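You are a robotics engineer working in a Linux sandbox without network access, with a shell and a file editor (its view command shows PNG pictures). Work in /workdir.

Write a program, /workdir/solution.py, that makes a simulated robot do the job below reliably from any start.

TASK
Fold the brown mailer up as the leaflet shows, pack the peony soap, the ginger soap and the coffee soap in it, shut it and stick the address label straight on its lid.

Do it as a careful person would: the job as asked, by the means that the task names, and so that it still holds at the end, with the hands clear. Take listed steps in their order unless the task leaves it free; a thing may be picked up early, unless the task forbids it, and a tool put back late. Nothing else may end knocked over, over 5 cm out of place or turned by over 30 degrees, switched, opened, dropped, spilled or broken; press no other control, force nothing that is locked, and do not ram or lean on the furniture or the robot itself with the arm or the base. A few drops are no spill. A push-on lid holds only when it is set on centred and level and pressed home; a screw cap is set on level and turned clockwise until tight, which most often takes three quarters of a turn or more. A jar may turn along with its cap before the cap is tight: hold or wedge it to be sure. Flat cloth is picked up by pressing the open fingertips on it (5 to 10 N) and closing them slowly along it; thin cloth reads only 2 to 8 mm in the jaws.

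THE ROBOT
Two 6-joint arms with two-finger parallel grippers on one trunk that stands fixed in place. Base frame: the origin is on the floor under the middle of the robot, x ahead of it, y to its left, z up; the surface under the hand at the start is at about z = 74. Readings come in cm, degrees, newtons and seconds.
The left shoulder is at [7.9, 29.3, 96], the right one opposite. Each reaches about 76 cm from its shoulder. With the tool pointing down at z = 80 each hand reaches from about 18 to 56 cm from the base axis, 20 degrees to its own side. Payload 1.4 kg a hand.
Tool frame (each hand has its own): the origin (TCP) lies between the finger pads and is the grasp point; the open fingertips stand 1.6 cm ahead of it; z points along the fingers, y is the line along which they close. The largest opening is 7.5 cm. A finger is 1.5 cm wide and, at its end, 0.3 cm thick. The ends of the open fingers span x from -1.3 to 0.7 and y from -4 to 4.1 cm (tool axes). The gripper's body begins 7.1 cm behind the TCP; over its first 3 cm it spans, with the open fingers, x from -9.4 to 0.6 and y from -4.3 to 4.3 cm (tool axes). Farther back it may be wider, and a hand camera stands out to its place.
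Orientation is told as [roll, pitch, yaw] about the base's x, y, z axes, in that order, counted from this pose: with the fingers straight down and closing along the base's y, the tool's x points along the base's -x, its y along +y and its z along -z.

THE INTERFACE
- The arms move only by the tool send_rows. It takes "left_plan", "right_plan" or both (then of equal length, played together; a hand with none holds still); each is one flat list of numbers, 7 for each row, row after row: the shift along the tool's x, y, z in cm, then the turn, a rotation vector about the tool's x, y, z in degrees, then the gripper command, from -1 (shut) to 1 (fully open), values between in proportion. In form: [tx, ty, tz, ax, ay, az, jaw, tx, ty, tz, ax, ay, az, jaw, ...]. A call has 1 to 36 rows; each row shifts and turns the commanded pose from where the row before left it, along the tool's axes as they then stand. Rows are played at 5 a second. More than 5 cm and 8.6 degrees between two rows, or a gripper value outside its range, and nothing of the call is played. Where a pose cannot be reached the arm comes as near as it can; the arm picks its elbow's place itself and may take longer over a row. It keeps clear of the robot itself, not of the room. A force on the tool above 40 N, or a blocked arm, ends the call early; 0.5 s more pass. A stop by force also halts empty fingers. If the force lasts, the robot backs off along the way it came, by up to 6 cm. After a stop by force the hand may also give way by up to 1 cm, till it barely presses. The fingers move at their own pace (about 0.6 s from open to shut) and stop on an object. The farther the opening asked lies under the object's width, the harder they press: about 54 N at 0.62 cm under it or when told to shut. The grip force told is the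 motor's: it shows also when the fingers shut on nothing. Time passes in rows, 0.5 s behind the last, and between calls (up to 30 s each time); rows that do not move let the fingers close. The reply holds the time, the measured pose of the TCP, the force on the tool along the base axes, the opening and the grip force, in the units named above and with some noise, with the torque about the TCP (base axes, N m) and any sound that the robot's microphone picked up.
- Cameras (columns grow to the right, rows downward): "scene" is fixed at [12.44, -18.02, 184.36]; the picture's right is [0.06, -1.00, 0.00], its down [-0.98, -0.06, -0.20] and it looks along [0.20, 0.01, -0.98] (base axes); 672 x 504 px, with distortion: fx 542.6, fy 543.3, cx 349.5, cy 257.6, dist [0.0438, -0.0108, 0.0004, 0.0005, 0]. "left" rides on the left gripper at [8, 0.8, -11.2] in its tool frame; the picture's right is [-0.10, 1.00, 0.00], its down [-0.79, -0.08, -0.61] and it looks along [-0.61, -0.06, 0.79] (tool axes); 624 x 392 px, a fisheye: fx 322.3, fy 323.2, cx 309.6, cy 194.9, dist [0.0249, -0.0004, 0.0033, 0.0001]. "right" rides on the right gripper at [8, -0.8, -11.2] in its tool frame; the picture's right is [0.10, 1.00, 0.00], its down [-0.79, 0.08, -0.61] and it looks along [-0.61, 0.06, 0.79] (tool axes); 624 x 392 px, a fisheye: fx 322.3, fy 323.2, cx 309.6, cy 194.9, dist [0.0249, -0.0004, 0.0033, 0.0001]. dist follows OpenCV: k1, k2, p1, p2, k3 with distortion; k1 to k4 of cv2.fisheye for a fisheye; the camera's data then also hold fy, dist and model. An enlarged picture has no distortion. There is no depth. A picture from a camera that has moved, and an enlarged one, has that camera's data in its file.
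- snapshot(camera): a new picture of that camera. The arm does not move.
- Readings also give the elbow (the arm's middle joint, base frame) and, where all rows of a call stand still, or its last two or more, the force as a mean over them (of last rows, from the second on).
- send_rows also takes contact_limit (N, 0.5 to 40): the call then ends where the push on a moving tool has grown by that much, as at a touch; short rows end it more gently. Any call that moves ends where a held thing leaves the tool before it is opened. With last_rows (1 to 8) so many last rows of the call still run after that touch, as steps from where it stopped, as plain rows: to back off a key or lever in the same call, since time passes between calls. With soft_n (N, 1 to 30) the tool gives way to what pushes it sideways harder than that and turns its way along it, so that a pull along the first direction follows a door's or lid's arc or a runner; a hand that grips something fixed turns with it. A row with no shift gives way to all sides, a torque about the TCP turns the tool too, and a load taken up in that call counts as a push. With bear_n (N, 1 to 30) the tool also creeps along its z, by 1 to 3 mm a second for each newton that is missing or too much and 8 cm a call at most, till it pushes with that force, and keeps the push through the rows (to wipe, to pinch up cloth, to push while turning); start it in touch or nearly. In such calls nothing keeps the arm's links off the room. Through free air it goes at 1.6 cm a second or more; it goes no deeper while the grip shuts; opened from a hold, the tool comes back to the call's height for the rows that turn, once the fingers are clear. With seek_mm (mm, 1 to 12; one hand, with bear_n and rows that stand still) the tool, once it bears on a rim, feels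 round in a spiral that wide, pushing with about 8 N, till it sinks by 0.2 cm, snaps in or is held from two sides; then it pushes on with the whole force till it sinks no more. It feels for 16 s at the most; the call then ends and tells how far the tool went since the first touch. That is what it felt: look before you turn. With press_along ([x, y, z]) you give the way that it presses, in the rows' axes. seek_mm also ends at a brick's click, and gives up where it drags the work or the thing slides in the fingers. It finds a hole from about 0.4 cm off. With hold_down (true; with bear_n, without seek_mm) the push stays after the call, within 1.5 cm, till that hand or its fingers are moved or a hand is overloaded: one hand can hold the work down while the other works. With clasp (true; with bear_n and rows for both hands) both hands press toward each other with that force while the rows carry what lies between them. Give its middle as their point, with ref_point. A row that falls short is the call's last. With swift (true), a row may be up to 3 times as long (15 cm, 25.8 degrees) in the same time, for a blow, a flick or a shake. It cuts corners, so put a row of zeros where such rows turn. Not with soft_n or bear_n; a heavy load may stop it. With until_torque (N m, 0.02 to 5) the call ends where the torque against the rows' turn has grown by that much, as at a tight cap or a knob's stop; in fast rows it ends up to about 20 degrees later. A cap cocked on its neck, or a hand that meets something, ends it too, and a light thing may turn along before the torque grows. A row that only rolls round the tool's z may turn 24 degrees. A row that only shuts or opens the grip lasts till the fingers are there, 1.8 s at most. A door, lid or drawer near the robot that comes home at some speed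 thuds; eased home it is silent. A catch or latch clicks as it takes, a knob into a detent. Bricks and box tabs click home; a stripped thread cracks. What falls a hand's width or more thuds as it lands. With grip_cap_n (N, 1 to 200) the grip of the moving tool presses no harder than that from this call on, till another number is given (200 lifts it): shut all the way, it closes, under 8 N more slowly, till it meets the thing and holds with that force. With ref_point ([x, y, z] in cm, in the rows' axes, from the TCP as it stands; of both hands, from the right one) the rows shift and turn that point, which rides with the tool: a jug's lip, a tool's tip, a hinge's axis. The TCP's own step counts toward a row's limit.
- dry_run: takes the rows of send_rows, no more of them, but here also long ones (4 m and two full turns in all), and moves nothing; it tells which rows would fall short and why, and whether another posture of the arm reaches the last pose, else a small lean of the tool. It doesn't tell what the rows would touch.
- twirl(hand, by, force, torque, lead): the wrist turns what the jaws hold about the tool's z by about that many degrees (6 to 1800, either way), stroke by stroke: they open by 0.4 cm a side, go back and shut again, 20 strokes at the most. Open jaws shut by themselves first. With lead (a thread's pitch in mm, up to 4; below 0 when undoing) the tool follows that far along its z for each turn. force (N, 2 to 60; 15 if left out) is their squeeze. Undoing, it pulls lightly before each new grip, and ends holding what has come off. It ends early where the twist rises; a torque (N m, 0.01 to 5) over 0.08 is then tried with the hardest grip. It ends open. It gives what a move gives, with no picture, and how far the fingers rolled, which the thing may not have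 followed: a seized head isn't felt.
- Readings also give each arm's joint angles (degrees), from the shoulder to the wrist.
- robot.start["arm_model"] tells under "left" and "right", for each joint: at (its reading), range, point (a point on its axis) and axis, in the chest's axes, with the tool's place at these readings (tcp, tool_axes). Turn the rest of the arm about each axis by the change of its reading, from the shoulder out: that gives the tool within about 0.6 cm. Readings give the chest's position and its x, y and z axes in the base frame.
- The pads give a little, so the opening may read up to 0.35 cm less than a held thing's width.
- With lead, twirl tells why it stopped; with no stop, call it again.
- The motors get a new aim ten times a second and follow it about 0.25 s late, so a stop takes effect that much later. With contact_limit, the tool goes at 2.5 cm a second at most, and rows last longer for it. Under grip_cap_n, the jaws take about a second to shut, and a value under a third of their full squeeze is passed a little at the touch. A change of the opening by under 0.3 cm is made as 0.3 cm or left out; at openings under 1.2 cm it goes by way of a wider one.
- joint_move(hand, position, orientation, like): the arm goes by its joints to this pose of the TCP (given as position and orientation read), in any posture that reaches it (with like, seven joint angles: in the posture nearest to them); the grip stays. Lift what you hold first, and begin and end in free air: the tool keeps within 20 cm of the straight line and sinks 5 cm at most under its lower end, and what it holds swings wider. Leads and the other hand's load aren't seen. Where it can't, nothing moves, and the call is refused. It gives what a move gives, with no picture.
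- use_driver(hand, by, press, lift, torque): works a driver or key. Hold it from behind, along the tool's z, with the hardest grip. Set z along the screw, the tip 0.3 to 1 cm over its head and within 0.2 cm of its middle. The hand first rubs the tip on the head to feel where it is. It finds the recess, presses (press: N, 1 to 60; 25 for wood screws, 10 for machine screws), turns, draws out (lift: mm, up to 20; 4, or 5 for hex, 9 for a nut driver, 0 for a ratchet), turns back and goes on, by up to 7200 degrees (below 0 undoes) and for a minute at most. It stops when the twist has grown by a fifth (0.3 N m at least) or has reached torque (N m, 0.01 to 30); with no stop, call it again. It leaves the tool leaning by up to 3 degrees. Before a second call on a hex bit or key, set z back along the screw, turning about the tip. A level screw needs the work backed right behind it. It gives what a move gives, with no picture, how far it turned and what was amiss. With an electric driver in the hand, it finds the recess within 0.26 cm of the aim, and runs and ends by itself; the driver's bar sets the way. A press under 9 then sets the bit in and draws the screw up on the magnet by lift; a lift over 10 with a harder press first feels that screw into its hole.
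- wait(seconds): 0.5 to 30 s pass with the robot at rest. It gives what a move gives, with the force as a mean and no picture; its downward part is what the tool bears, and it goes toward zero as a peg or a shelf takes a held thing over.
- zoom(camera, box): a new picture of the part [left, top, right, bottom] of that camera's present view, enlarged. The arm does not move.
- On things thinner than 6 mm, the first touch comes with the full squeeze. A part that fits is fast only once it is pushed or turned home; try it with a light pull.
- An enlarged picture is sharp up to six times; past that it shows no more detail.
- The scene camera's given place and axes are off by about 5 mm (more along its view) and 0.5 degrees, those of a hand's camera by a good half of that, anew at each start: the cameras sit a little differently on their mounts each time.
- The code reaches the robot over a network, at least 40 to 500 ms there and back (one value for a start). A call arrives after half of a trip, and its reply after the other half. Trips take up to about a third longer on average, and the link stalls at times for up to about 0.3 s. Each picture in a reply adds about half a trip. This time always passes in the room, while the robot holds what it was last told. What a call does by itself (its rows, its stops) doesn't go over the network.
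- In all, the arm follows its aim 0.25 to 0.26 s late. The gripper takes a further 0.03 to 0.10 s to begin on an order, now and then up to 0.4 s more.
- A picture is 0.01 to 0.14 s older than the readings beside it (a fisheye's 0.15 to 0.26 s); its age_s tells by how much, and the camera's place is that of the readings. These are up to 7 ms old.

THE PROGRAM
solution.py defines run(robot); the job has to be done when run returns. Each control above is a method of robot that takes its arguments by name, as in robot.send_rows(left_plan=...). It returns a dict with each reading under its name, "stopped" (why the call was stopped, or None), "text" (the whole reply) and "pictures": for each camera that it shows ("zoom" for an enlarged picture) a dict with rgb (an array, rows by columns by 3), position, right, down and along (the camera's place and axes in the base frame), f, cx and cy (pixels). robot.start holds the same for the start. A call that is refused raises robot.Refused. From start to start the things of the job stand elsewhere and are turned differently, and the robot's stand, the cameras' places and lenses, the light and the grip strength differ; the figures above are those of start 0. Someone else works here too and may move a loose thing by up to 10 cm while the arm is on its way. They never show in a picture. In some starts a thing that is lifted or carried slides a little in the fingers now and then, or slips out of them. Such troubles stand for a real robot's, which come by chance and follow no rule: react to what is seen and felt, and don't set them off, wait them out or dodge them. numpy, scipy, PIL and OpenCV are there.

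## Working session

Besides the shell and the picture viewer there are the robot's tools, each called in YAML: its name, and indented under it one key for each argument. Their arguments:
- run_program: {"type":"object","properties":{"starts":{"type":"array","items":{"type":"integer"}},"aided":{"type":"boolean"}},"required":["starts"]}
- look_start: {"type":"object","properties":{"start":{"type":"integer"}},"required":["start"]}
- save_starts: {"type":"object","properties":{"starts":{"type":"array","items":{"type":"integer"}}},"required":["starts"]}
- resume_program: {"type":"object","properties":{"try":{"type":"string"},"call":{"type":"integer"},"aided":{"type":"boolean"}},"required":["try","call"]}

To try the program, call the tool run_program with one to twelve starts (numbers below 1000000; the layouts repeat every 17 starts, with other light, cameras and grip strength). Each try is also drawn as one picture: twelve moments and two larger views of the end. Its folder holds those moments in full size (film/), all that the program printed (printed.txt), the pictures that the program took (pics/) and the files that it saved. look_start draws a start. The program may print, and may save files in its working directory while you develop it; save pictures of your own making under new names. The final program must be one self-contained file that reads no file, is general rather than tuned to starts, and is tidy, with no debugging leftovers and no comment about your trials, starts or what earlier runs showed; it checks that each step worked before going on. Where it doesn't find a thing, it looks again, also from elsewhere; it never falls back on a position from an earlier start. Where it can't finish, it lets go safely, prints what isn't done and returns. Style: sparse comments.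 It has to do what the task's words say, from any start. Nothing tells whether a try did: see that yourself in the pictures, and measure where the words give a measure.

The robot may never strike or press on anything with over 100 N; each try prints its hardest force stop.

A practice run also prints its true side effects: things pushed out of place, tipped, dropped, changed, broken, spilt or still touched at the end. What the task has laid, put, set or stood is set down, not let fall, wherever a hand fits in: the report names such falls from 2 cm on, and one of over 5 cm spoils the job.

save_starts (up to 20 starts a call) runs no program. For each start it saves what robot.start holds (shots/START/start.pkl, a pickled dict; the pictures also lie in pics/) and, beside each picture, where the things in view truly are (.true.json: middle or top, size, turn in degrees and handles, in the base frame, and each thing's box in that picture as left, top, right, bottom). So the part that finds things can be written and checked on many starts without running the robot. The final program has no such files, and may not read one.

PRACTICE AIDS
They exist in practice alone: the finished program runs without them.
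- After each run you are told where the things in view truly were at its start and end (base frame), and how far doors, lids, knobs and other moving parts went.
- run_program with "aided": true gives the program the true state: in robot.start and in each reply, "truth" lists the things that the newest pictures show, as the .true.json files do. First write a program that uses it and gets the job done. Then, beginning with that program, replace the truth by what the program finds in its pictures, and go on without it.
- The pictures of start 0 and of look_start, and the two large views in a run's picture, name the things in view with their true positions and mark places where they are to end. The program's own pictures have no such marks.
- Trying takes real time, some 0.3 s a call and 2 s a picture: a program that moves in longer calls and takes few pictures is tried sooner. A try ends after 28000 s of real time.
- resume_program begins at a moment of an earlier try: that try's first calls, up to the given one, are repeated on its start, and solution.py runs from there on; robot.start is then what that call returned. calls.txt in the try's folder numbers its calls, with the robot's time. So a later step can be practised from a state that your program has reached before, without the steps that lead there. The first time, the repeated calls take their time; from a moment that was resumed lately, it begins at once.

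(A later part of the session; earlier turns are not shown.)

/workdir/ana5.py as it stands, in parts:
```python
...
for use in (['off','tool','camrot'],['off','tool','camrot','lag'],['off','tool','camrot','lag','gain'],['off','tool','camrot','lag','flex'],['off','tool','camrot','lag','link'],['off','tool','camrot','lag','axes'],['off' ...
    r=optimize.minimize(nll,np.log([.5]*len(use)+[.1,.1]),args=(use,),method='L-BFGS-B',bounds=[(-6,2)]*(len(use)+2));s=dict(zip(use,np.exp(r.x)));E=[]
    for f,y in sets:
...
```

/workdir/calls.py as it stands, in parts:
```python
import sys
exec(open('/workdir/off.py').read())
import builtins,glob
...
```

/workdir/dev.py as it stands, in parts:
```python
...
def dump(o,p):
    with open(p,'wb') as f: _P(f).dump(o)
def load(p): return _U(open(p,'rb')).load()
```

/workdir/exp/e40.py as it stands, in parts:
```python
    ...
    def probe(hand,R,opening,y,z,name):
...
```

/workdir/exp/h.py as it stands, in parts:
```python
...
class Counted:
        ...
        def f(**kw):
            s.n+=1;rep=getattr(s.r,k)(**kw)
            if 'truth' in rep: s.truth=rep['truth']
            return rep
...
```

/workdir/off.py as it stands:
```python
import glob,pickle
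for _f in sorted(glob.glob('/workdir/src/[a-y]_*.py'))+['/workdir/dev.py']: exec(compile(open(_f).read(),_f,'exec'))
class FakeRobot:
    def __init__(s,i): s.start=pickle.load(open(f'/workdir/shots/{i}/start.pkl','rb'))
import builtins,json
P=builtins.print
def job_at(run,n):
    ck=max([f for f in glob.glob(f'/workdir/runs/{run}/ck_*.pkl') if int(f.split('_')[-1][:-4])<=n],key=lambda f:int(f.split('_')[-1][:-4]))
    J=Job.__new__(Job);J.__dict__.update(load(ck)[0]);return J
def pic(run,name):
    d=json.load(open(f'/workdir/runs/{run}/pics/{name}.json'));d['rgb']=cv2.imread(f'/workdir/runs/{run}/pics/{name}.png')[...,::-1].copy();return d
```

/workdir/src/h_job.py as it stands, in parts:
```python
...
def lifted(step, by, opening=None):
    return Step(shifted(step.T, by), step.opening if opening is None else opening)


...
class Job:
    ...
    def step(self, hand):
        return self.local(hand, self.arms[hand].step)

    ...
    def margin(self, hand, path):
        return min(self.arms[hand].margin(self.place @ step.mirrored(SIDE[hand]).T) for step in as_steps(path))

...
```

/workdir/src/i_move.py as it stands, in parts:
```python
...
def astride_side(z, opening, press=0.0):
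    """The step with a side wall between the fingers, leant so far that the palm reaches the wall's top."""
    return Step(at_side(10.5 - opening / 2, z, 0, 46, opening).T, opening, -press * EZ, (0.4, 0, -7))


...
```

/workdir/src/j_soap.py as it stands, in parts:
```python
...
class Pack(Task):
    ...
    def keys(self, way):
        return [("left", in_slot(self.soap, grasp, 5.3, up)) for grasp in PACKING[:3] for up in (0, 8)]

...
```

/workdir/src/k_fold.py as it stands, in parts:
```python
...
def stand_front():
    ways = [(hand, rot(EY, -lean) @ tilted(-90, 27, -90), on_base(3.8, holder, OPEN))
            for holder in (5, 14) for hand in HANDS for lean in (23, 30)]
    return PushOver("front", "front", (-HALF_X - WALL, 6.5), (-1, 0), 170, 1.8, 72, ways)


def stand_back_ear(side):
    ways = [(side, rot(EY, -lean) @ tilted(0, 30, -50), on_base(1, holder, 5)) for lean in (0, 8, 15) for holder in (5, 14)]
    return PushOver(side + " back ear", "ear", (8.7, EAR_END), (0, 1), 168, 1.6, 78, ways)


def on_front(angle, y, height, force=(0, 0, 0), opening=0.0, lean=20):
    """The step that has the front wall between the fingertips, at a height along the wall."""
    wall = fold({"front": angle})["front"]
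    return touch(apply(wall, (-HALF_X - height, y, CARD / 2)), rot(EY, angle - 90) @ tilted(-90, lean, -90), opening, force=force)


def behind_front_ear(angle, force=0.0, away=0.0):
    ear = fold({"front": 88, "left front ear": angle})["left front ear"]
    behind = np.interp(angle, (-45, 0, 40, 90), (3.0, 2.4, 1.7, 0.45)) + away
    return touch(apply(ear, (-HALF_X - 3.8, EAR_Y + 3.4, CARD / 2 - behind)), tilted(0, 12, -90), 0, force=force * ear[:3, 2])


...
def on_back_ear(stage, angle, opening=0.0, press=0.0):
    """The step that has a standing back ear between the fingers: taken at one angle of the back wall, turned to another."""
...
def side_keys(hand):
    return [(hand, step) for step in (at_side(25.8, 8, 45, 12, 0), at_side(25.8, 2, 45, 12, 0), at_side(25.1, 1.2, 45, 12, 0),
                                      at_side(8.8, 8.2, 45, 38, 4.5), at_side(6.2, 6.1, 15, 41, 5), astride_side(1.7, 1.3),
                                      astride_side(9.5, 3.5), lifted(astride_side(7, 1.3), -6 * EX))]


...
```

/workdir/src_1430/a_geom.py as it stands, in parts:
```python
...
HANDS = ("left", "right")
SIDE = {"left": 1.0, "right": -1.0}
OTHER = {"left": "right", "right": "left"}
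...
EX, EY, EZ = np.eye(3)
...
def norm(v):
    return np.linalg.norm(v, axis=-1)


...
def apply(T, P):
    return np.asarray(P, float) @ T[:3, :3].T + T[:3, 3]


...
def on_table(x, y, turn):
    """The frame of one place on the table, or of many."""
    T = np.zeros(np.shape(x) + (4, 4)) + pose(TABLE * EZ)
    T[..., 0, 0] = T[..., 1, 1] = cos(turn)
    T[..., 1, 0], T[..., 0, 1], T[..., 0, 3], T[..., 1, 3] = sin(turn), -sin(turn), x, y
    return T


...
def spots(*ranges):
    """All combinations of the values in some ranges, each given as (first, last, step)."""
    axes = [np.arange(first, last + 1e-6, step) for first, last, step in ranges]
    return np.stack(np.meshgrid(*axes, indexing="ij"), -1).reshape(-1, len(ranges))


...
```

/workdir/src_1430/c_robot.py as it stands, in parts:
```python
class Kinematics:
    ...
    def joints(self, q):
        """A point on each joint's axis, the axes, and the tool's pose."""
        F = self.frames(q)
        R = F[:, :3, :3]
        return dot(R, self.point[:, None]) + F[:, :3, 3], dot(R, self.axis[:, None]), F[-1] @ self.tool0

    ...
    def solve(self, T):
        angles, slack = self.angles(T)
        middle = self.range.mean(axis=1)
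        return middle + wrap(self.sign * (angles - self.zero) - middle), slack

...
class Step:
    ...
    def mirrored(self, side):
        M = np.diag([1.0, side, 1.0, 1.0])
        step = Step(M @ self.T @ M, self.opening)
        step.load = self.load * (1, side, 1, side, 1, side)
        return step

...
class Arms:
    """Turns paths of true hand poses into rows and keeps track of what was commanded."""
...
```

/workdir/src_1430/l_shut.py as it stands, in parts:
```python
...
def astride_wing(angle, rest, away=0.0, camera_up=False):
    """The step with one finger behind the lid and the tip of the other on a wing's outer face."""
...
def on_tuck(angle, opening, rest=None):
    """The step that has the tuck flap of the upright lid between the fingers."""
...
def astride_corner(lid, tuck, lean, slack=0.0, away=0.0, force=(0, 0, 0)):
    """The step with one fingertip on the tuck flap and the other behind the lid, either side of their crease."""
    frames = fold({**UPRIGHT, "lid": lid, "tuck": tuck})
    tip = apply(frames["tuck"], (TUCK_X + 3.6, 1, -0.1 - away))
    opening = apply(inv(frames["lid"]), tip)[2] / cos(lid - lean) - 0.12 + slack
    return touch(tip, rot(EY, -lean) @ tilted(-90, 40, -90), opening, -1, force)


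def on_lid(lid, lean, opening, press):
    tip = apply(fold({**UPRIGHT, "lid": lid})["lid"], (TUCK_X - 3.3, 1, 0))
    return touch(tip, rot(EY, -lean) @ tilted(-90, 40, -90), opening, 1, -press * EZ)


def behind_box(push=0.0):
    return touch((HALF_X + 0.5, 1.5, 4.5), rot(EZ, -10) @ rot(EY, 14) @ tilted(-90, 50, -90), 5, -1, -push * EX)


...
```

run_program:
  starts: [0,1]
  aided: true

```text
start 0: the program ran to its end; ended at 76 s after 330 calls; force stops 0; side effects: none; picture: runs/090_start0/film.png
truly, at the start (base frame, cm): brown mailer middle [45.0, -3.6, 74.1], turned -120.0 degrees; peony soap middle [26.4, 17.3, 75.0], turned 1.0 degrees; brown mailer inside top [45.4, -3.8, 74.3], turned -120.0 degrees; ginger soap middle [38.5, 25.2, 75.0], turned -83.0 degrees; coffee soap middle [50.2, 24.1, 75.0], turned 161.0 degrees; address label middle [28.6, -42.6, 81.6], turned -104.0 degrees; brown mailer left front ear middle [43.8, 12.4, 74.1], turned to -0.0 degrees (shut 90.0, open 0.0); brown mailer right front ear middle [30.5, -10.3, 74.1], turned to -0.0 degrees (shut 90.0, open 0.0); brown mailer right wall top middle [35.9, -19.1, 74.1], turned to 0.0 degrees (shut 90.0, open 0.0); brown mailer right outer wall middle [37.8, -15.9, 74.1], turned to -0.0 degrees (shut 90.0, open 0.0); brown mailer front wall middle [37.0, 1.1, 74.1], turned to 0.0 degrees (shut 90.0, open 0.0); brown mailer right inner wall middle [34.0, -22.3, 74.1], turned to 0.0 degrees (shut 90.0, open 0.0); brown mailer left outer wall middle [52.3, 8.7, 74.1], turned to -0.0 degrees (shut 90.0, open 0.0); brown mailer left wall top middle [54.1, 11.9, 74.1], turned to 0.0 degrees (shut 90.0, open 0.0); brown mailer left inner wall middle [56.0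, 15.1, 74.1], turned to 0.0 degrees (shut 90.0, open 0.0); brown mailer right back ear middle [46.3, -19.6, 74.1], turned to 0.0 degrees (shut 90.0, open 0.0)
truly, at the end (base frame, cm): brown mailer middle [45.0, -3.6, 74.1], turned -120.0 degrees; peony soap middle [26.4, 17.3, 75.0], turned 1.0 degrees; brown mailer inside top [45.4, -3.8, 74.3], turned -120.0 degrees; ginger soap middle [38.5, 25.2, 75.0], turned -83.0 degrees; coffee soap middle [50.2, 24.1, 75.0], turned 161.0 degrees; address label middle [28.6, -42.6, 81.6], turned -104.0 degrees; brown mailer left front ear middle [43.8, 12.4, 74.1], turned to -0.0 degrees (shut 90.0, open 0.0); brown mailer right front ear middle [30.5, -10.3, 74.1], turned to -0.0 degrees (shut 90.0, open 0.0); brown mailer right wall top middle [35.9, -19.1, 74.1], turned to 0.0 degrees (shut 90.0, open 0.0); brown mailer right outer wall middle [37.8, -15.9, 74.1], turned to -0.0 degrees (shut 90.0, open 0.0); brown mailer front wall middle [37.0, 1.1, 74.1], turned to 0.0 degrees (shut 90.0, open 0.0); brown mailer right inner wall middle [34.0, -22.3, 74.1], turned to 0.0 degrees (shut 90.0, open 0.0); brown mailer left outer wall middle [52.3, 8.7, 74.1], turned to -0.0 degrees (shut 90.0, open 0.0); brown mailer left wall top middle [54.1, 11.9, 74.1], turned to 0.0 degrees (shut 90.0, open 0.0); brown mailer left inner wall middle [56.0, 15.1, 74.1], turned to 0.0 degrees (shut 90.0, open 0.0); brown mailer right back ear middle [46.3, -19.6, 74.1], turned to 0.0 degrees (shut 90.0, open 0.0)
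truly, parts that move: brown mailer left front ear turns from 90 (shut) to 0 (open) degrees: -0 at the start, -0 to -0 on the way, -0 at the end; brown mailer right front ear turns from 90 (shut) to 0 (open) degrees: -0 at the start, -0 to -0 on the way, -0 at the end; brown mailer right wall top turns from 90 (shut) to 0 (open) degrees: 0 at the start, 0 to 0 on the way, 0 at the end; brown mailer right outer wall turns from 90 (shut) to 0 (open) degrees: -0 at the start, -0 to -0 on the way, -0 at the end; brown mailer front wall turns from 90 (shut) to 0 (open) degrees: 0 at the start, 0 to 0 on the way, 0 at the end; brown mailer right inner wall turns from 90 (shut) to 0 (open) degrees: 0 at the start, 0 to 0 on the way, 0 at the end; brown mailer left outer wall turns from 90 (shut) to 0 (open) degrees: -0 at the start, -0 to -0 on the way, -0 at the end; brown mailer left wall top turns from 90 (shut) to 0 (open) degrees: 0 at the start, 0 to 0 on the way, 0 at the end
every row is in reach
every row is in reach
every row is in reach

start 1: the program ran to its end; ended at 21 s after 330 calls; force stops 0; side effects: none; picture: runs/090_start1/film.png
truly, at the start (base frame, cm): brown mailer middle [46.1, -0.1, 74.1], turned -91.0 degrees; peony soap middle [30.3, 29.5, 75.0], turned -85.0 degrees; brown mailer inside top [46.5, -0.2, 74.3], turned -91.0 degrees; ginger soap middle [38.9, 29.1, 75.0], turned -59.0 degrees; coffee soap middle [65.8, 25.4, 75.0], turned 155.0 degrees; address label middle [48.2, -31.2, 81.6], turned -115.0 degrees; brown mailer left front ear middle [37.0, 13.1, 74.1], turned to -0.0 degrees (shut 90.0, open 0.0); brown mailer left inner wall middle [46.3, 21.5, 74.1], turned to 0.0 degrees (shut 90.0, open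 0.0); brown mailer left wall top middle [46.2, 17.8, 74.1], turned to 0.0 degrees (shut 90.0, open 0.0); brown mailer front wall middle [36.8, -0.1, 74.1], turned to 0.0 degrees (shut 90.0, open 0.0); brown mailer right front ear middle [36.8, -13.2, 74.1], turned to -0.0 degrees (shut 90.0, open 0.0); brown mailer left outer wall middle [46.2, 14.1, 74.1], turned to -0.0 degrees (shut 90.0, open 0.0); brown mailer right outer wall middle [45.9, -14.4, 74.1], turned to -0.0 degrees (shut 90.0, open 0.0); brown mailer right wall top middle [45.9, -18.1, 74.1], turned to 0.0 degrees (shut 90.0, open 0.0); brown mailer left back ear middle [55.4, 12.9, 74.1], turned to 0.0 degrees (shut 90.0, open 0.0); brown mailer right inner wall middle [45.9, -21.8, 74.1], turned to 0.0 degrees (shut 90.0, open 0.0)
truly, at the end (base frame, cm): brown mailer middle [46.1, -0.1, 74.1], turned -91.0 degrees; peony soap middle [30.3, 29.5, 75.0], turned -85.0 degrees; brown mailer inside top [46.5, -0.2, 74.3], turned -91.0 degrees; ginger soap middle [38.9, 29.1, 75.0], turned -59.0 degrees; coffee soap middle [65.8, 25.4, 75.0], turned 155.0 degrees; address label middle [48.2, -31.2, 81.6], turned -115.0 degrees; brown mailer left front ear middle [37.0, 13.1, 74.1], turned to -0.0 degrees (shut 90.0, open 0.0); brown mailer left inner wall middle [46.3, 21.5, 74.1], turned to 0.0 degrees (shut 90.0, open 0.0); brown mailer left wall top middle [46.2, 17.8, 74.1], turned to 0.0 degrees (shut 90.0, open 0.0); brown mailer front wall middle [36.8, -0.1, 74.1], turned to 0.0 degrees (shut 90.0, open 0.0); brown mailer right front ear middle [36.8, -13.2, 74.1], turned to -0.0 degrees (shut 90.0, open 0.0); brown mailer left outer wall middle [46.2, 14.1, 74.1], turned to -0.0 degrees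 (shut 90.0, open 0.0); brown mailer right outer wall middle [45.9, -14.4, 74.1], turned to -0.0 degrees (shut 90.0, open 0.0); brown mailer right wall top middle [45.9, -18.1, 74.1], turned to 0.0 degrees (shut 90.0, open 0.0); brown mailer left back ear middle [55.4, 12.9, 74.1], turned to 0.0 degrees (shut 90.0, open 0.0); brown mailer right inner wall middle [45.9, -21.8, 74.1], turned to 0.0 degrees (shut 90.0, open 0.0)
truly, parts that move: brown mailer left front ear turns from 90 (shut) to 0 (open) degrees: -0 at the start, -0 to -0 on the way, -0 at the end; brown mailer left inner wall turns from 90 (shut) to 0 (open) degrees: 0 at the start, 0 to 0 on the way, 0 at the end; brown mailer left wall top turns from 90 (shut) to 0 (open) degrees: 0 at the start, 0 to 0 on the way, 0 at the end; brown mailer front wall turns from 90 (shut) to 0 (open) degrees: 0 at the start, 0 to 0 on the way, 0 at the end; brown mailer right front ear turns from 90 (shut) to 0 (open) degrees: -0 at the start, -0 to -0 on the way, -0 at the end; brown mailer left outer wall turns from 90 (shut) to 0 (open) degrees: -0 at the start, -0 to -0 on the way, -0 at the end; brown mailer right outer wall turns from 90 (shut) to 0 (open) degrees: -0 at the start, -0 to -0 on the way, -0 at the end; brown mailer right wall top turns from 90 (shut) to 0 (open) degrees: 0 at the start, 0 to 0 on the way, 0 at the end
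every row is in reach
every row is in reach
left hand would fall short: row 25 (row 25: the arm would meet the other arm; short by 0.4 cm and 0.0 degrees; another posture of the arm reaches the last pose)
```

```bash
cd /workdir && grep -n "def hand_parts" -A24 src/*.py | cut -d- -f3- ; cat > /tmp/t.py <<'E'
exec(open('/workdir/off.py').read())
from collections import Counter
arms=Arms(FakeRobot(0))
D=[];C=Counter()
for s in (0,1):
    for g,T,op,text in pickle.load(open(f'runs/090_start{s}/probe.pkl','rb')):
        C[re.sub(r'[-\d.]+','#',text)[:110]]+=1
        rows=[int(x) for x in re.findall(r'row (\d+): the arm would meet the other',text)]
        other=[int(x) for x in re.findall(r'row (\d+): (?!the arm would meet the other)',text)]
        D.append((g,T,op,min(rows) if rows else None,min(other) if other else None))
for k,v in C.most_common(12): P(v,k)
P(Counter((d[0],d[3] is not None and d[3]<=12) for d in D))
pickle.dump(D,open('/tmp/D.pkl','wb'))
k=arms['left'].kin;P(k.point.round(1),k.length,k.wrist_in_tool,k.shoulder)
E
python3 /tmp/t.py
```

```text
src/d_mailer.py:125:def hand_parts(hand, opening):
    """The hand as convex pieces in its tool frame."""
    finger = [(1.6, -0.4, 0.25), (0.0, -1.4, 0.45), (-1.7, -3.0, 0.7), (-5.5, -6.8, 2.3), (-7.1, -7.6, 2.3)]
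    parts = []
    for s in (1, -1):
        rings = [box_corners((x, 0.65), (s * opening / 2, s * (opening / 2 + thick)), (z,)) for z, x, thick in finger]
        parts += [np.vstack(rings[:3]), np.vstack(rings[2:])]
    y = 0.8 * SIDE[hand]
    return parts + [box_corners((-9.4, 0.6), (-4.3, 4.3), (-7.1, -10.1)),
                    box_corners((-7.6, -1.2), (-3.2, 3.2), (-10.1, -20.0)),
                    np.vstack([box_corners((-1.5,), (-1.2, 1.2), (-11, -14)), box_corners((9,), (y - 1, y + 1), (-13, -15))]),
                    box_corners((6.3, 11.5), (y - 2.2, y + 2.2), (-10.2, -15.5))]


def hand_points(hand, opening):
    """Points spread over the hand, in its tool frame."""
    points = np.vstack([(part + (part[:, None] - part) * s).reshape(-1, 3)
                        for part in hand_parts(hand, opening) for s in (0, 1 / 3)])
    points = points[np.argsort(-norm(points - (-2, 0, -9)))]
    return points[np.unique(np.round(points / 2.2), axis=0, return_index=True)[1]]
490 every row is in reach
20 left hand would fall short: row # (row #: the arm would meet the other arm; short by # cm and # degrees; anoth
14 left hand would fall short: row #, # (row #: the arm would meet the other arm; short by # cm and # degrees; an
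10 right hand would fall short: row #, #, #, # (row #: the arm would meet the other arm; short by # cm and # degr
10 right hand would fall short: row #, # (row #: the arm would meet the other arm; short by # cm and # degrees; a
9 right hand would fall short: row #, #, # (row #: the arm would meet the other arm; short by # cm and # degrees
9 left hand would fall short: row #, #, #, #, # (row #: the arm would meet the other arm; short by # cm and # de
8 left hand would fall short: row #, #, # (row #: the arm would meet the other arm; short by # cm and # degrees;
8 left hand would fall short: row #, #, #, # (row #: the arm would meet the other arm; short by # cm and # degre
7 left hand would fall short: row #, #, #, #, #, # (row #: the arm would meet the other arm; short by # cm and #
7 right hand would fall short: row # (row #: the arm would meet the other arm; short by # cm and # degrees; no c
7 right hand would fall short: row #, #, #, #, #, #, # (row #: the arm would meet the other arm; short by # cm a
Counter({(0, False): 287, (1, False): 204, (2, False): 113, (3, False): 56})
[[  6.   30.   91.9]
 [  7.9  29.3  96. ]
 [ 15.9  26.4 121. ]
 [ 39.6  17.8 119.5]
 [ 43.4  16.5 112.1]
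 [ 39.7  17.8 108.6]] [26.4  25.23  7.39] [ -4.41   0.   -16.63] [ 2.   95.99]
```

```bash
cd /workdir && cat > /tmp/t.py <<'E'
exec(open('/workdir/off.py').read())
from collections import Counter
arms=Arms(FakeRobot(0))
D=pickle.load(open('/tmp/D.pkl','rb'))
names=['elb','f1','f2','f3','pitch','pw','wrist','body1','body2','fing','tcp','stick','cam']
def balls(h,T):
    k=arms[h].kin;p,_,_=k.joints(k.solve(T)[0]);w=apply(T,k.wrist_in_tool)
    return np.array([p[2]+(p[3]-p[2])*s for s in (0,.3,.6,.8,1)]+[(p[3]+w)/2,w,*apply(T,[(-4.4,0,-12.5),(-4.4,0,-8.5),(-2.5,0,-4.5),(0,0,0),(3,0,-12.5),(9,.8*SIDE[h],-13)])])
X=[];Y=[]
for g,T,op,bad,other in D:
    if other: continue
    n=len(T['left'])
    for i,y in ([(bad-2,1),(bad-1,0)] if bad else [(n-1,1)]):
        a,b=balls('left',T['left'][i]),balls('right',T['right'][i])
        X.append(norm(a[:,None]-b));Y.append(y)
X=np.array(X);Y=np.array(Y);P(len(Y),(Y==0).sum())
def clear(r,X=X): return (X-r[:,None]-r).reshape(len(X),-1)
def loss(r):
    c=clear(r);m=-np.log(np.exp(-c/.3).sum(1))*.3
    return np.logaddexp(0,-(2*Y-1)*m/.4).sum()+.05*((r-4)**2).sum()
best=min((optimize.minimize(loss,np.random.uniform(3,7,len(names))) for _ in range(6)),key=lambda f:f.fun)
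r=best.x;P(best.fun,dict(zip(names,r.round(1))))
c=clear(r);m=c.min(1)
P('neg',np.percentile(m[Y==0],(0,5,25,50,75,95,100)),'pos',np.percentile(m[Y==1],(0,1,5,25)))
P(Counter(tuple(sorted((names[k//len(names)],names[k%len(names)]))) for k in c[Y==0].argmin(1)).most_common())
np.save('/tmp/r.npy',r)
L=pickle.load(open('runs/089_start14/log.pkl','rb'));P(type(L),len(L),L[150].keys() if isinstance(L[150],dict) else type(L[150]))
E
python3 /tmp/t.py; cat calls.py
```

```text
758 134
426.18515358236004 {'elb': np.float64(6.8), 'f1': np.float64(3.9), 'f2': np.float64(3.9), 'f3': np.float64(4.0), 'pitch': np.float64(6.9), 'pw': np.float64(6.8), 'wrist': np.float64(6.5), 'body1': np.float64(5.8), 'body2': np.float64(3.2), 'fing': np.float64(0.9), 'tcp': np.float64(0.3), 'stick': np.float64(0.4), 'cam': np.float64(-0.0)}
neg [-2.14 -1.23 -0.46  0.26  1.35  3.69  5.34] pos [-1.46 -1.03 -0.29  1.1 ]
[(('body1', 'wrist'), 72), (('body1', 'body1'), 27), (('body1', 'pw'), 13), (('wrist', 'wrist'), 11), (('pitch', 'pitch'), 3), (('body1', 'pitch'), 2), (('elb', 'pitch'), 2), (('pitch', 'pw'), 1), (('elb', 'pw'), 1), (('pitch', 'wrist'), 1), (('pw', 'wrist'), 1)]
<class 'list'> 163 dict_keys(['left', 'right', 'text'])
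import sys
exec(open('/workdir/off.py').read())
import builtins,glob
P=builtins.print
run,a,b=sys.argv[1],int(sys.argv[2]),int(sys.argv[3])
L=pickle.load(open(f'runs/{run}/log.pkl','rb'))
calls=[l for l in open(f'runs/{run}/calls.txt').read().splitlines()]
ck=max([f for f in glob.glob(f'runs/{run}/ck_*.pkl') if int(f.split('_')[-1][:-4])<=a],key=lambda f:int(f.split('_')[-1][:-4]))
place=load(ck)[0]['track'].place
k=0
for l in calls:
    m=re.match(r'\s*(\d+)\D',l)
    if not m: continue
    n=int(m.group(1))
    if 'snapshot' in l: 
        if a<=n<=b: P(l[:60])
        continue
    if a<=n<=b and k<len(L):
        e=L[k];o=[l[:46]]
        for h in HANDS:
            if k and np.allclose(e[h]['aim'],L[k-1][h]['aim']) and e[h]['w']==L[k-1][h]['w'] and norm(e[h]['read'][:3,3]-L[k-1][h]['read'][:3,3])<.15: continue
            R=inv(place)@e[h]['read'];d=twist_between(e[h]['aim'],e[h]['read'])
            o.append(f"{h[0]}{apply(R,(0.3,0,1.6)).round(1)} z{R[:3,2].round(2)} d{d[:3].round(1)}{d[3:].round()} f{np.round(e[h]['f'])} w{e[h]['w']}")
        P(re.sub(r'\s+',' ',' '.join(o)).replace('. ',' ').replace('[ ','['),e['text'][:90])
    k+=1
```

```bash
cd /workdir && cat > /tmp/t.py <<'E'
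exec(open('/workdir/off.py').read())
from collections import Counter
arms=Arms(FakeRobot(0))
D=pickle.load(open('/tmp/D.pkl','rb'))
def chain(h,T):
    k=arms[h].kin;p,_,_=k.joints(k.solve(T)[0]);w=apply(T,k.wrist_in_tool)
    return np.array([p[2],(p[2]+p[3])/2,p[3],(p[3]+w)/2])
CH=[];TT=[];Y=[]
for g,T,op,bad,other in D:
    if other: continue
    n=len(T['left'])
    for i,y in ([(bad-2,1),(bad-1,0)] if bad else [(n-1,1)]):
        CH.append([chain(h,T[h][i]) for h in HANDS]);TT.append([T[h][i] for h in HANDS]);Y.append(y)
CH,TT,Y=map(np.array,(CH,TT,Y))
def clear(v,CH=CH,TT=TT):
    B=v[4:].reshape(-1,4);pts=np.vstack([B[:,:3],B[:,:3]*(1,-1,1)]);r=np.r_[v[:4],B[:,3],B[:,3]]
    W=np.concatenate([CH,pts@np.swapaxes(TT[...,:3,:3],-1,-2)+TT[...,None,:3,3]],axis=2)
    return (norm(W[:,0,:,None]-W[:,1,None])-r[:,None]-r)
def loss(v):
    c=clear(v).reshape(len(Y),-1);m=c.min(1);m=m-np.log(np.exp(-(c-m[:,None])/.15).sum(1))*.15
    return np.logaddexp(0,-(2*Y-1)*m/.3).sum()+.01*((v-v0)**2).sum()
for v0 in (np.r_[6,5,6,5,-4.4,0.1,-16.6,6,-4.4,3,-9,4],np.r_[6,5,6,5,-4.4,0.1,-16.6,6,-4.4,3,-9,4,8,.1,-12,2],np.r_[6,5,6,5,-4.4,0.1,-16.6,6,-4.4,3,-9,4,8,.1,-12,2,-4,.1,-22,5,-2,2,-3,2]):
    f=optimize.minimize(loss,v0,method='L-BFGS-B',options=dict(maxiter=150));v=f.x
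    c=clear(v);m=c.min((1,2))
    P(f.fun,v[:4],v[4:].reshape(-1,4));P('neg',np.percentile(m[Y==0],(0,5,25,50,75,95,100)),'pos',np.percentile(m[Y==1],(0,1,5,25)))
    P(Counter(tuple(sorted(np.unravel_index(x.argmin(),x.shape))) for x in c[Y==0]).most_common(8))
L=pickle.load(open('runs/089_start14/log.pkl','rb'))
for i,e in enumerate(L):
    if 'other arm' in e['text']:
        for key in ('read','aim'):
            c=clear(v,np.array([[chain(h,e[h][key]) for h in HANDS]]),np.array([[e[h][key] for h in HANDS]]))[0]
            P(i,key,c.min().round(1),np.unravel_index(c.argmin(),c.shape),end=' ')
        P()
E
time python3 /tmp/t.py | sed 's/np.int64//g'
```

```text
340.41420039545807 [7.14 4.49 6.7  6.73] [[ -6.34   2.55 -12.08   3.66]
 [ -1.09   8.65  -3.25  -1.36]]
neg [-2.21 -1.21 -0.29  0.02  0.54  1.71  4.77] pos [-1.57 -0.85 -0.32  0.78]
[(((4), (6)), 21), (((4), (4)), 20), (((5), (6)), 18), (((4), (7)), 15), (((3), (4)), 15), (((3), (6)), 13), (((6), (6)), 13), (((3), (3)), 10)]
340.466894960312 [7.15 4.45 6.7  6.73] [[ -6.35   2.56 -12.08   3.65]
 [ -1.1    8.64  -3.25  -1.36]
 [  7.57   0.1  -11.67  -0.05]]
neg [-2.21 -1.21 -0.29  0.02  0.54  1.71  4.77] pos [-1.57 -0.85 -0.32  0.78]
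[(((4), (7)), 21), (((4), (4)), 20), (((5), (7)), 18), (((4), (8)), 15), (((3), (4)), 15), (((3), (7)), 13), (((7), (7)), 13), (((3), (3)), 10)]
329.0466808846746 [8.06 4.89 5.91 5.83] [[ -7.9    4.46 -12.26   2.03]
 [ -3.02   6.67  -4.07   0.12]
 [  8.03  -0.77 -11.75   0.9 ]
 [ -6.58   1.84 -16.18   4.7 ]
 [ -3.49   1.5   -2.29  -0.31]]
neg [-1.95 -0.98 -0.35  0.04  0.45  1.56  4.92] pos [-1.15 -0.99 -0.25  0.78]
[(((7), (12)), 21), (((5), (9)), 14), (((4), (7)), 14), (((9), (12)), 13), (((4), (10)), 12), (((3), (9)), 9), (((4), (12)), 8), (((4), (4)), 8)]
100 read 4.2 ((1), (7)) 100 aim 0.7 ((0), (7)) 
101 read 4.2 ((1), (7)) 101 aim 2.2 ((0), (7)) 
102 read 4.2 ((1), (7)) 102 aim 2.4 ((0), (7)) 
107 read 3.2 ((1), (12)) 107 aim 2.0 ((1), (12)) 
114 read 4.5 ((1), (7)) 114 aim 1.3 ((0), (7)) 
115 read 4.4 ((1), (7)) 115 aim 2.7 ((0), (7)) 
116 read 4.4 ((1), (7)) 116 aim 2.8 ((0), (7)) 
121 read 3.6 ((1), (12)) 121 aim 2.2 ((1), (12)) 
128 read 4.5 ((1), (12)) 128 aim 1.6 ((0), (7)) 
129 read 4.4 ((1), (12)) 129 aim 2.6 ((0), (7)) 
130 read 5.4 ((1), (12)) 130 aim 1.6 ((0), (7)) 
136 read 3.9 ((1), (12)) 136 aim 2.2 ((0), (7)) 
143 read 5.1 ((1), (12)) 143 aim 2.0 ((0), (7)) 
147 read 4.9 ((1), (12)) 147 aim 2.0 ((1), (12)) 
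153 read 3.9 ((1), (12)) 153 aim 2.5 ((1), (9)) 
real	0m50.102s
user	1m7.972s
sys	0m11.229s
```

```bash
cd /workdir && cat > /tmp/t.py <<'E'
exec(open('/workdir/off.py').read())
from collections import Counter
arms=Arms(FakeRobot(0))
D=pickle.load(open('/tmp/D.pkl','rb'))
def chain(h,T):
    k=arms[h].kin;p,_,_=k.joints(k.solve(T)[0]);w=apply(T,k.wrist_in_tool)
    return np.array([p[2]+(p[3]-p[2])*s for s in (0,.25,.5,.75,1)]+[w,apply(T,(-4.4,0,-12))])
def dist(T): return norm(chain('left',T['left'])[:,None]-chain('right',T['right']))
out={}
for g,T,op,bad,other in D:
    if other or not bad: continue
    d=dist({h:T[h][bad-1] for h in HANDS});out.setdefault(tuple(sorted(map(int,np.unravel_index(d.argmin(),d.shape)))),[]).append(d.min())
for k,v in out.items(): P(k,len(v),np.percentile(v,(0,25,50,75,100)))
nom=[(g,dist({h:T[h][11] for h in HANDS}).min()) for g,T,*_ in D]
for g in range(4): P(g,np.percentile([d for k,d in nom if k==g],(0,2,10,25,50)))
for run in ('089_start14','086_start3','089_start7','089_start8','089_start12','088_start2','088_start5'):
    L=pickle.load(open(f'runs/{run}/log.pkl','rb'))
    ds=[dist({h:e[h]['read'] for h in HANDS}).min() for e in L];P(run,np.sort(ds)[:8])
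    for i,e in enumerate(L):
        if 'other arm' in e['text']:
            d=dist({h:e[h]['read'] for h in HANDS});P('  ',i,d.min().round(1),tuple(map(int,np.unravel_index(d.argmin(),d.shape))),end='')
    P()
E
time python3 /tmp/t.py
```

```text
(5, 6) 54 [10.52 12.43 13.66 15.21 17.63]
(6, 6) 75 [ 9.46 11.01 11.52 12.2  14.35]
(4, 6) 2 [13.95 14.11 14.27 14.43 14.59]
(0, 4) 2 [13.75 13.89 14.02 14.16 14.3 ]
(1, 5) 1 [11.54 11.54 11.54 11.54 11.54]
0 [15.52 15.81 16.95 19.33 21.78]
1 [17.08 17.17 17.22 19.66 19.9 ]
2 [19.38 21.27 21.43 22.   23.28]
3 [19.73 19.74 19.98 20.48 20.71]
089_start14 [15.21 15.22 15.28 15.33 15.34 15.58 15.58 15.61]
   100 15.3 (2, 6)   101 15.3 (2, 6)   102 15.3 (2, 6)   107 15.2 (2, 5)   114 15.8 (2, 6)   115 15.6 (2, 6)   116 15.6 (2, 6)   121 15.7 (2, 5)   128 15.7 (2, 6)   129 15.6 (2, 6)   130 17.6 (2, 5)   136 16.0 (2, 5)   143 16.1 (2, 6)   147 17.3 (2, 5)   153 16.0 (2, 5)
086_start3 [16.72 17.07 17.17 17.53 17.63 17.66 17.8  18.82]
   192 20.2 (5, 6)
089_start7 [15.7  15.7  15.72 15.79 16.95 17.08 18.44 18.86]

089_start8 [15.53 15.65 15.73 15.83 16.24 16.8  17.95 18.24]

089_start12 [15.17 15.28 15.38 15.45 16.36 17.04 18.24 18.45]

088_start2 [15.39 15.46 15.76 16.   16.05 16.92 16.94 17.61]

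088_start5 [15.7  15.71 16.53 16.6  16.6  16.86 16.97 17.36]

real	0m1.836s
user	0m1.940s
sys	0m0.051s
```

```bash
cd /workdir && cat > /tmp/t.py <<'E'
exec(open('/workdir/off.py').read())
arms=Arms(FakeRobot(0))
def chain(h,T):
    k=arms[h].kin;p,_,_=k.joints(k.solve(T)[0]);w=apply(T,k.wrist_in_tool)
    return np.array([p[2]+(p[3]-p[2])*s for s in (0,.25,.5,.75,1)]+[w,apply(T,(-4.4,0,-12))])
def dist(T):
    d=norm(chain('left',T['left'])[:,None]-chain('right',T['right']));return min(d[:4].min(),d[:,:4].min())
for run in ('089_start14','086_start3','089_start7','089_start8','089_start12','088_start2','088_start5','087_start1','087_start0','087_start4'):
    L=pickle.load(open(f'runs/{run}/log.pkl','rb'))
    ds=[dist({h:e[h]['read'] for h in HANDS}) for e in L];P(run,np.sort(ds)[:8])
pairs=[]
for t in [stand_front(),stand_back_ear('left'),stand_back_ear('right')]:
    for n,way in enumerate(t.ways):
        pairs.append((f'{t.name} {n}',[{way[0]:st,OTHER[way[0]]:way[2]} for st in [lifted(t.step(way,20),4*EZ)]+[t.step(way,a) for a in (20,90,t.angle)]]))
for h in HANDS: pairs.append(('ear '+h,[{h:st,OTHER[h]:on_front(88,5.5,4.3)} for st in [lifted(behind_front_ear(-45),7*EZ)]+[behind_front_ear(a) for a in (-45,60,120,172)]]))
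pairs.append(('first',[{'left':st,'right':on_back_ear(('right',58,87,3),87)} for h,st in side_keys('left')]))
pairs.append(('second',[{'right':st,'left':astride_side(2.6,0)} for h,st in side_keys('left')]))
pairs.append(('shut',[{'left':st,'right':astride_wing(178,60,0,True)} for st in (on_tuck(0,0),on_tuck(80,0),astride_corner(0,39,5),astride_corner(4,116,-12))]+[{'left':st,'right':behind_box()} for st in (astride_corner(28,116,-6),astride_corner(66,116,32),on_lid(72,15,6.8,5))]))
W=spots((33,48,5),(-8,24,8),(-25,25,25))
for name,ps in pairs:
    r=[]
    for w in W:
        F=on_table(*w);Ts=[{h:F@p[h].mirrored(SIDE[h]).T for h in HANDS} for p in ps]
        if min(arms[h].kin.margin(T[h]) for T in Ts for h in HANDS)>2: r.append((min(dist(T) for T in Ts),*w))
    r=np.array(sorted(r));P(name,len(r),r[:3].round(0).tolist() if len(r) else '',(r[:,0]<19).sum() if len(r) else '')
E
time python3 /tmp/t.py
```

```text
089_start14 [15.21 15.22 15.28 15.33 15.34 15.58 15.58 15.61]
086_start3 [16.72 19.41 19.88 19.9  20.84 20.87 21.46 22.14]
089_start7 [18.97 19.07 19.15 20.39 21.12 21.35 21.58 21.8 ]
089_start8 [19.03 19.17 20.25 21.11 21.24 21.85 21.87 21.94]
089_start12 [21.04 21.16 21.23 21.26 21.3  21.33 21.9  21.91]
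088_start2 [18.6  18.63 20.38 20.5  21.26 21.34 21.34 21.41]
088_start5 [19.4  19.48 21.11 21.32 21.49 21.66 21.66 21.72]
087_start1 [21.04 21.08 21.72 21.78 21.84 22.17 22.36 22.47]
087_start0 [20.76 21.23 21.24 21.6  22.11 22.2  22.32 22.44]
087_start4 [20.12 20.53 20.6  21.29 21.45 21.6  21.73 21.79]
front 0 26 [[18.0, 43.0, -8.0, 25.0], [20.0, 38.0, -8.0, 25.0], [20.0, 38.0, 0.0, 25.0]] 1
front 1 25 [[19.0, 43.0, -8.0, 25.0], [21.0, 38.0, -8.0, 25.0], [21.0, 38.0, 0.0, 25.0]] 1
front 2 48 [[14.0, 48.0, 16.0, -25.0], [14.0, 43.0, 24.0, -25.0], [16.0, 38.0, 24.0, -25.0]] 8
front 3 48 [[14.0, 48.0, 16.0, -25.0], [15.0, 43.0, 24.0, -25.0], [17.0, 38.0, 24.0, -25.0]] 6
front 4 32 [[17.0, 48.0, -8.0, 25.0], [18.0, 43.0, -8.0, 25.0], [18.0, 43.0, 0.0, 25.0]] 4
front 5 31 [[17.0, 48.0, -8.0, 25.0], [19.0, 43.0, -8.0, 25.0], [19.0, 43.0, 0.0, 25.0]] 2
front 6 54 [[15.0, 43.0, 24.0, -25.0], [16.0, 48.0, 16.0, -25.0], [17.0, 38.0, 24.0, -25.0]] 12
front 7 54 [[16.0, 43.0, 24.0, -25.0], [16.0, 48.0, 16.0, -25.0], [17.0, 38.0, 24.0, -25.0]] 7
left back ear 0 31 [[16.0, 38.0, 16.0, -25.0], [17.0, 33.0, 16.0, -25.0], [17.0, 43.0, 8.0, -25.0]] 8
left back ear 1 36 [[16.0, 38.0, 16.0, -25.0], [16.0, 33.0, 16.0, -25.0], [17.0, 43.0, 8.0, -25.0]] 9
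left back ear 2 32 [[17.0, 38.0, 16.0, -25.0], [17.0, 33.0, 16.0, -25.0], [18.0, 43.0, 8.0, -25.0]] 5
left back ear 3 38 [[16.0, 38.0, 16.0, -25.0], [16.0, 33.0, 16.0, -25.0], [17.0, 48.0, 8.0, -25.0]] 7
left back ear 4 34 [[18.0, 38.0, 16.0, -25.0], [18.0, 33.0, 16.0, -25.0], [19.0, 43.0, 8.0, -25.0]] 2
left back ear 5 40 [[17.0, 38.0, 16.0, -25.0], [17.0, 33.0, 16.0, -25.0], [18.0, 48.0, 8.0, -25.0]] 6
right back ear 0 40 [[17.0, 43.0, -8.0, 25.0], [17.0, 38.0, -8.0, 25.0], [18.0, 33.0, -8.0, 25.0]] 5
right back ear 1 43 [[17.0, 43.0, -8.0, 25.0], [17.0, 38.0, -8.0, 25.0], [18.0, 33.0, -8.0, 25.0]] 6
right back ear 2 43 [[18.0, 43.0, -8.0, 25.0], [18.0, 38.0, -8.0, 25.0], [19.0, 33.0, -8.0, 25.0]] 3
right back ear 3 47 [[17.0, 48.0, -8.0, 25.0], [17.0, 43.0, -8.0, 25.0], [18.0, 38.0, -8.0, 25.0]] 5
right back ear 4 48 [[19.0, 43.0, 24.0, -25.0], [19.0, 43.0, -8.0, 25.0], [19.0, 48.0, 16.0, -25.0]] 0
right back ear 5 52 [[18.0, 48.0, -8.0, 25.0], [18.0, 43.0, -8.0, 25.0], [18.0, 38.0, -8.0, 25.0]] 4
ear left 50 [[18.0, 48.0, 16.0, -25.0], [18.0, 33.0, 24.0, -25.0], [18.0, 43.0, 16.0, -25.0]] 4
ear right 45 [[19.0, 48.0, -8.0, 25.0], [20.0, 43.0, -8.0, 25.0], [20.0, 38.0, -8.0, 25.0]] 1
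first 33 [[20.0, 38.0, -8.0, 25.0], [21.0, 48.0, -8.0, 25.0], [21.0, 43.0, -8.0, 25.0]] 0
second 40 [[17.0, 38.0, 16.0, -25.0], [18.0, 43.0, 16.0, -25.0], [18.0, 48.0, 16.0, -25.0]] 3
shut 4 [[20.0, 38.0, -8.0, 0.0], [20.0, 33.0, -8.0, 0.0], [21.0, 38.0, 0.0, 0.0]] 0
real	0m5.500s
user	0m5.561s
sys	0m0.063s
```

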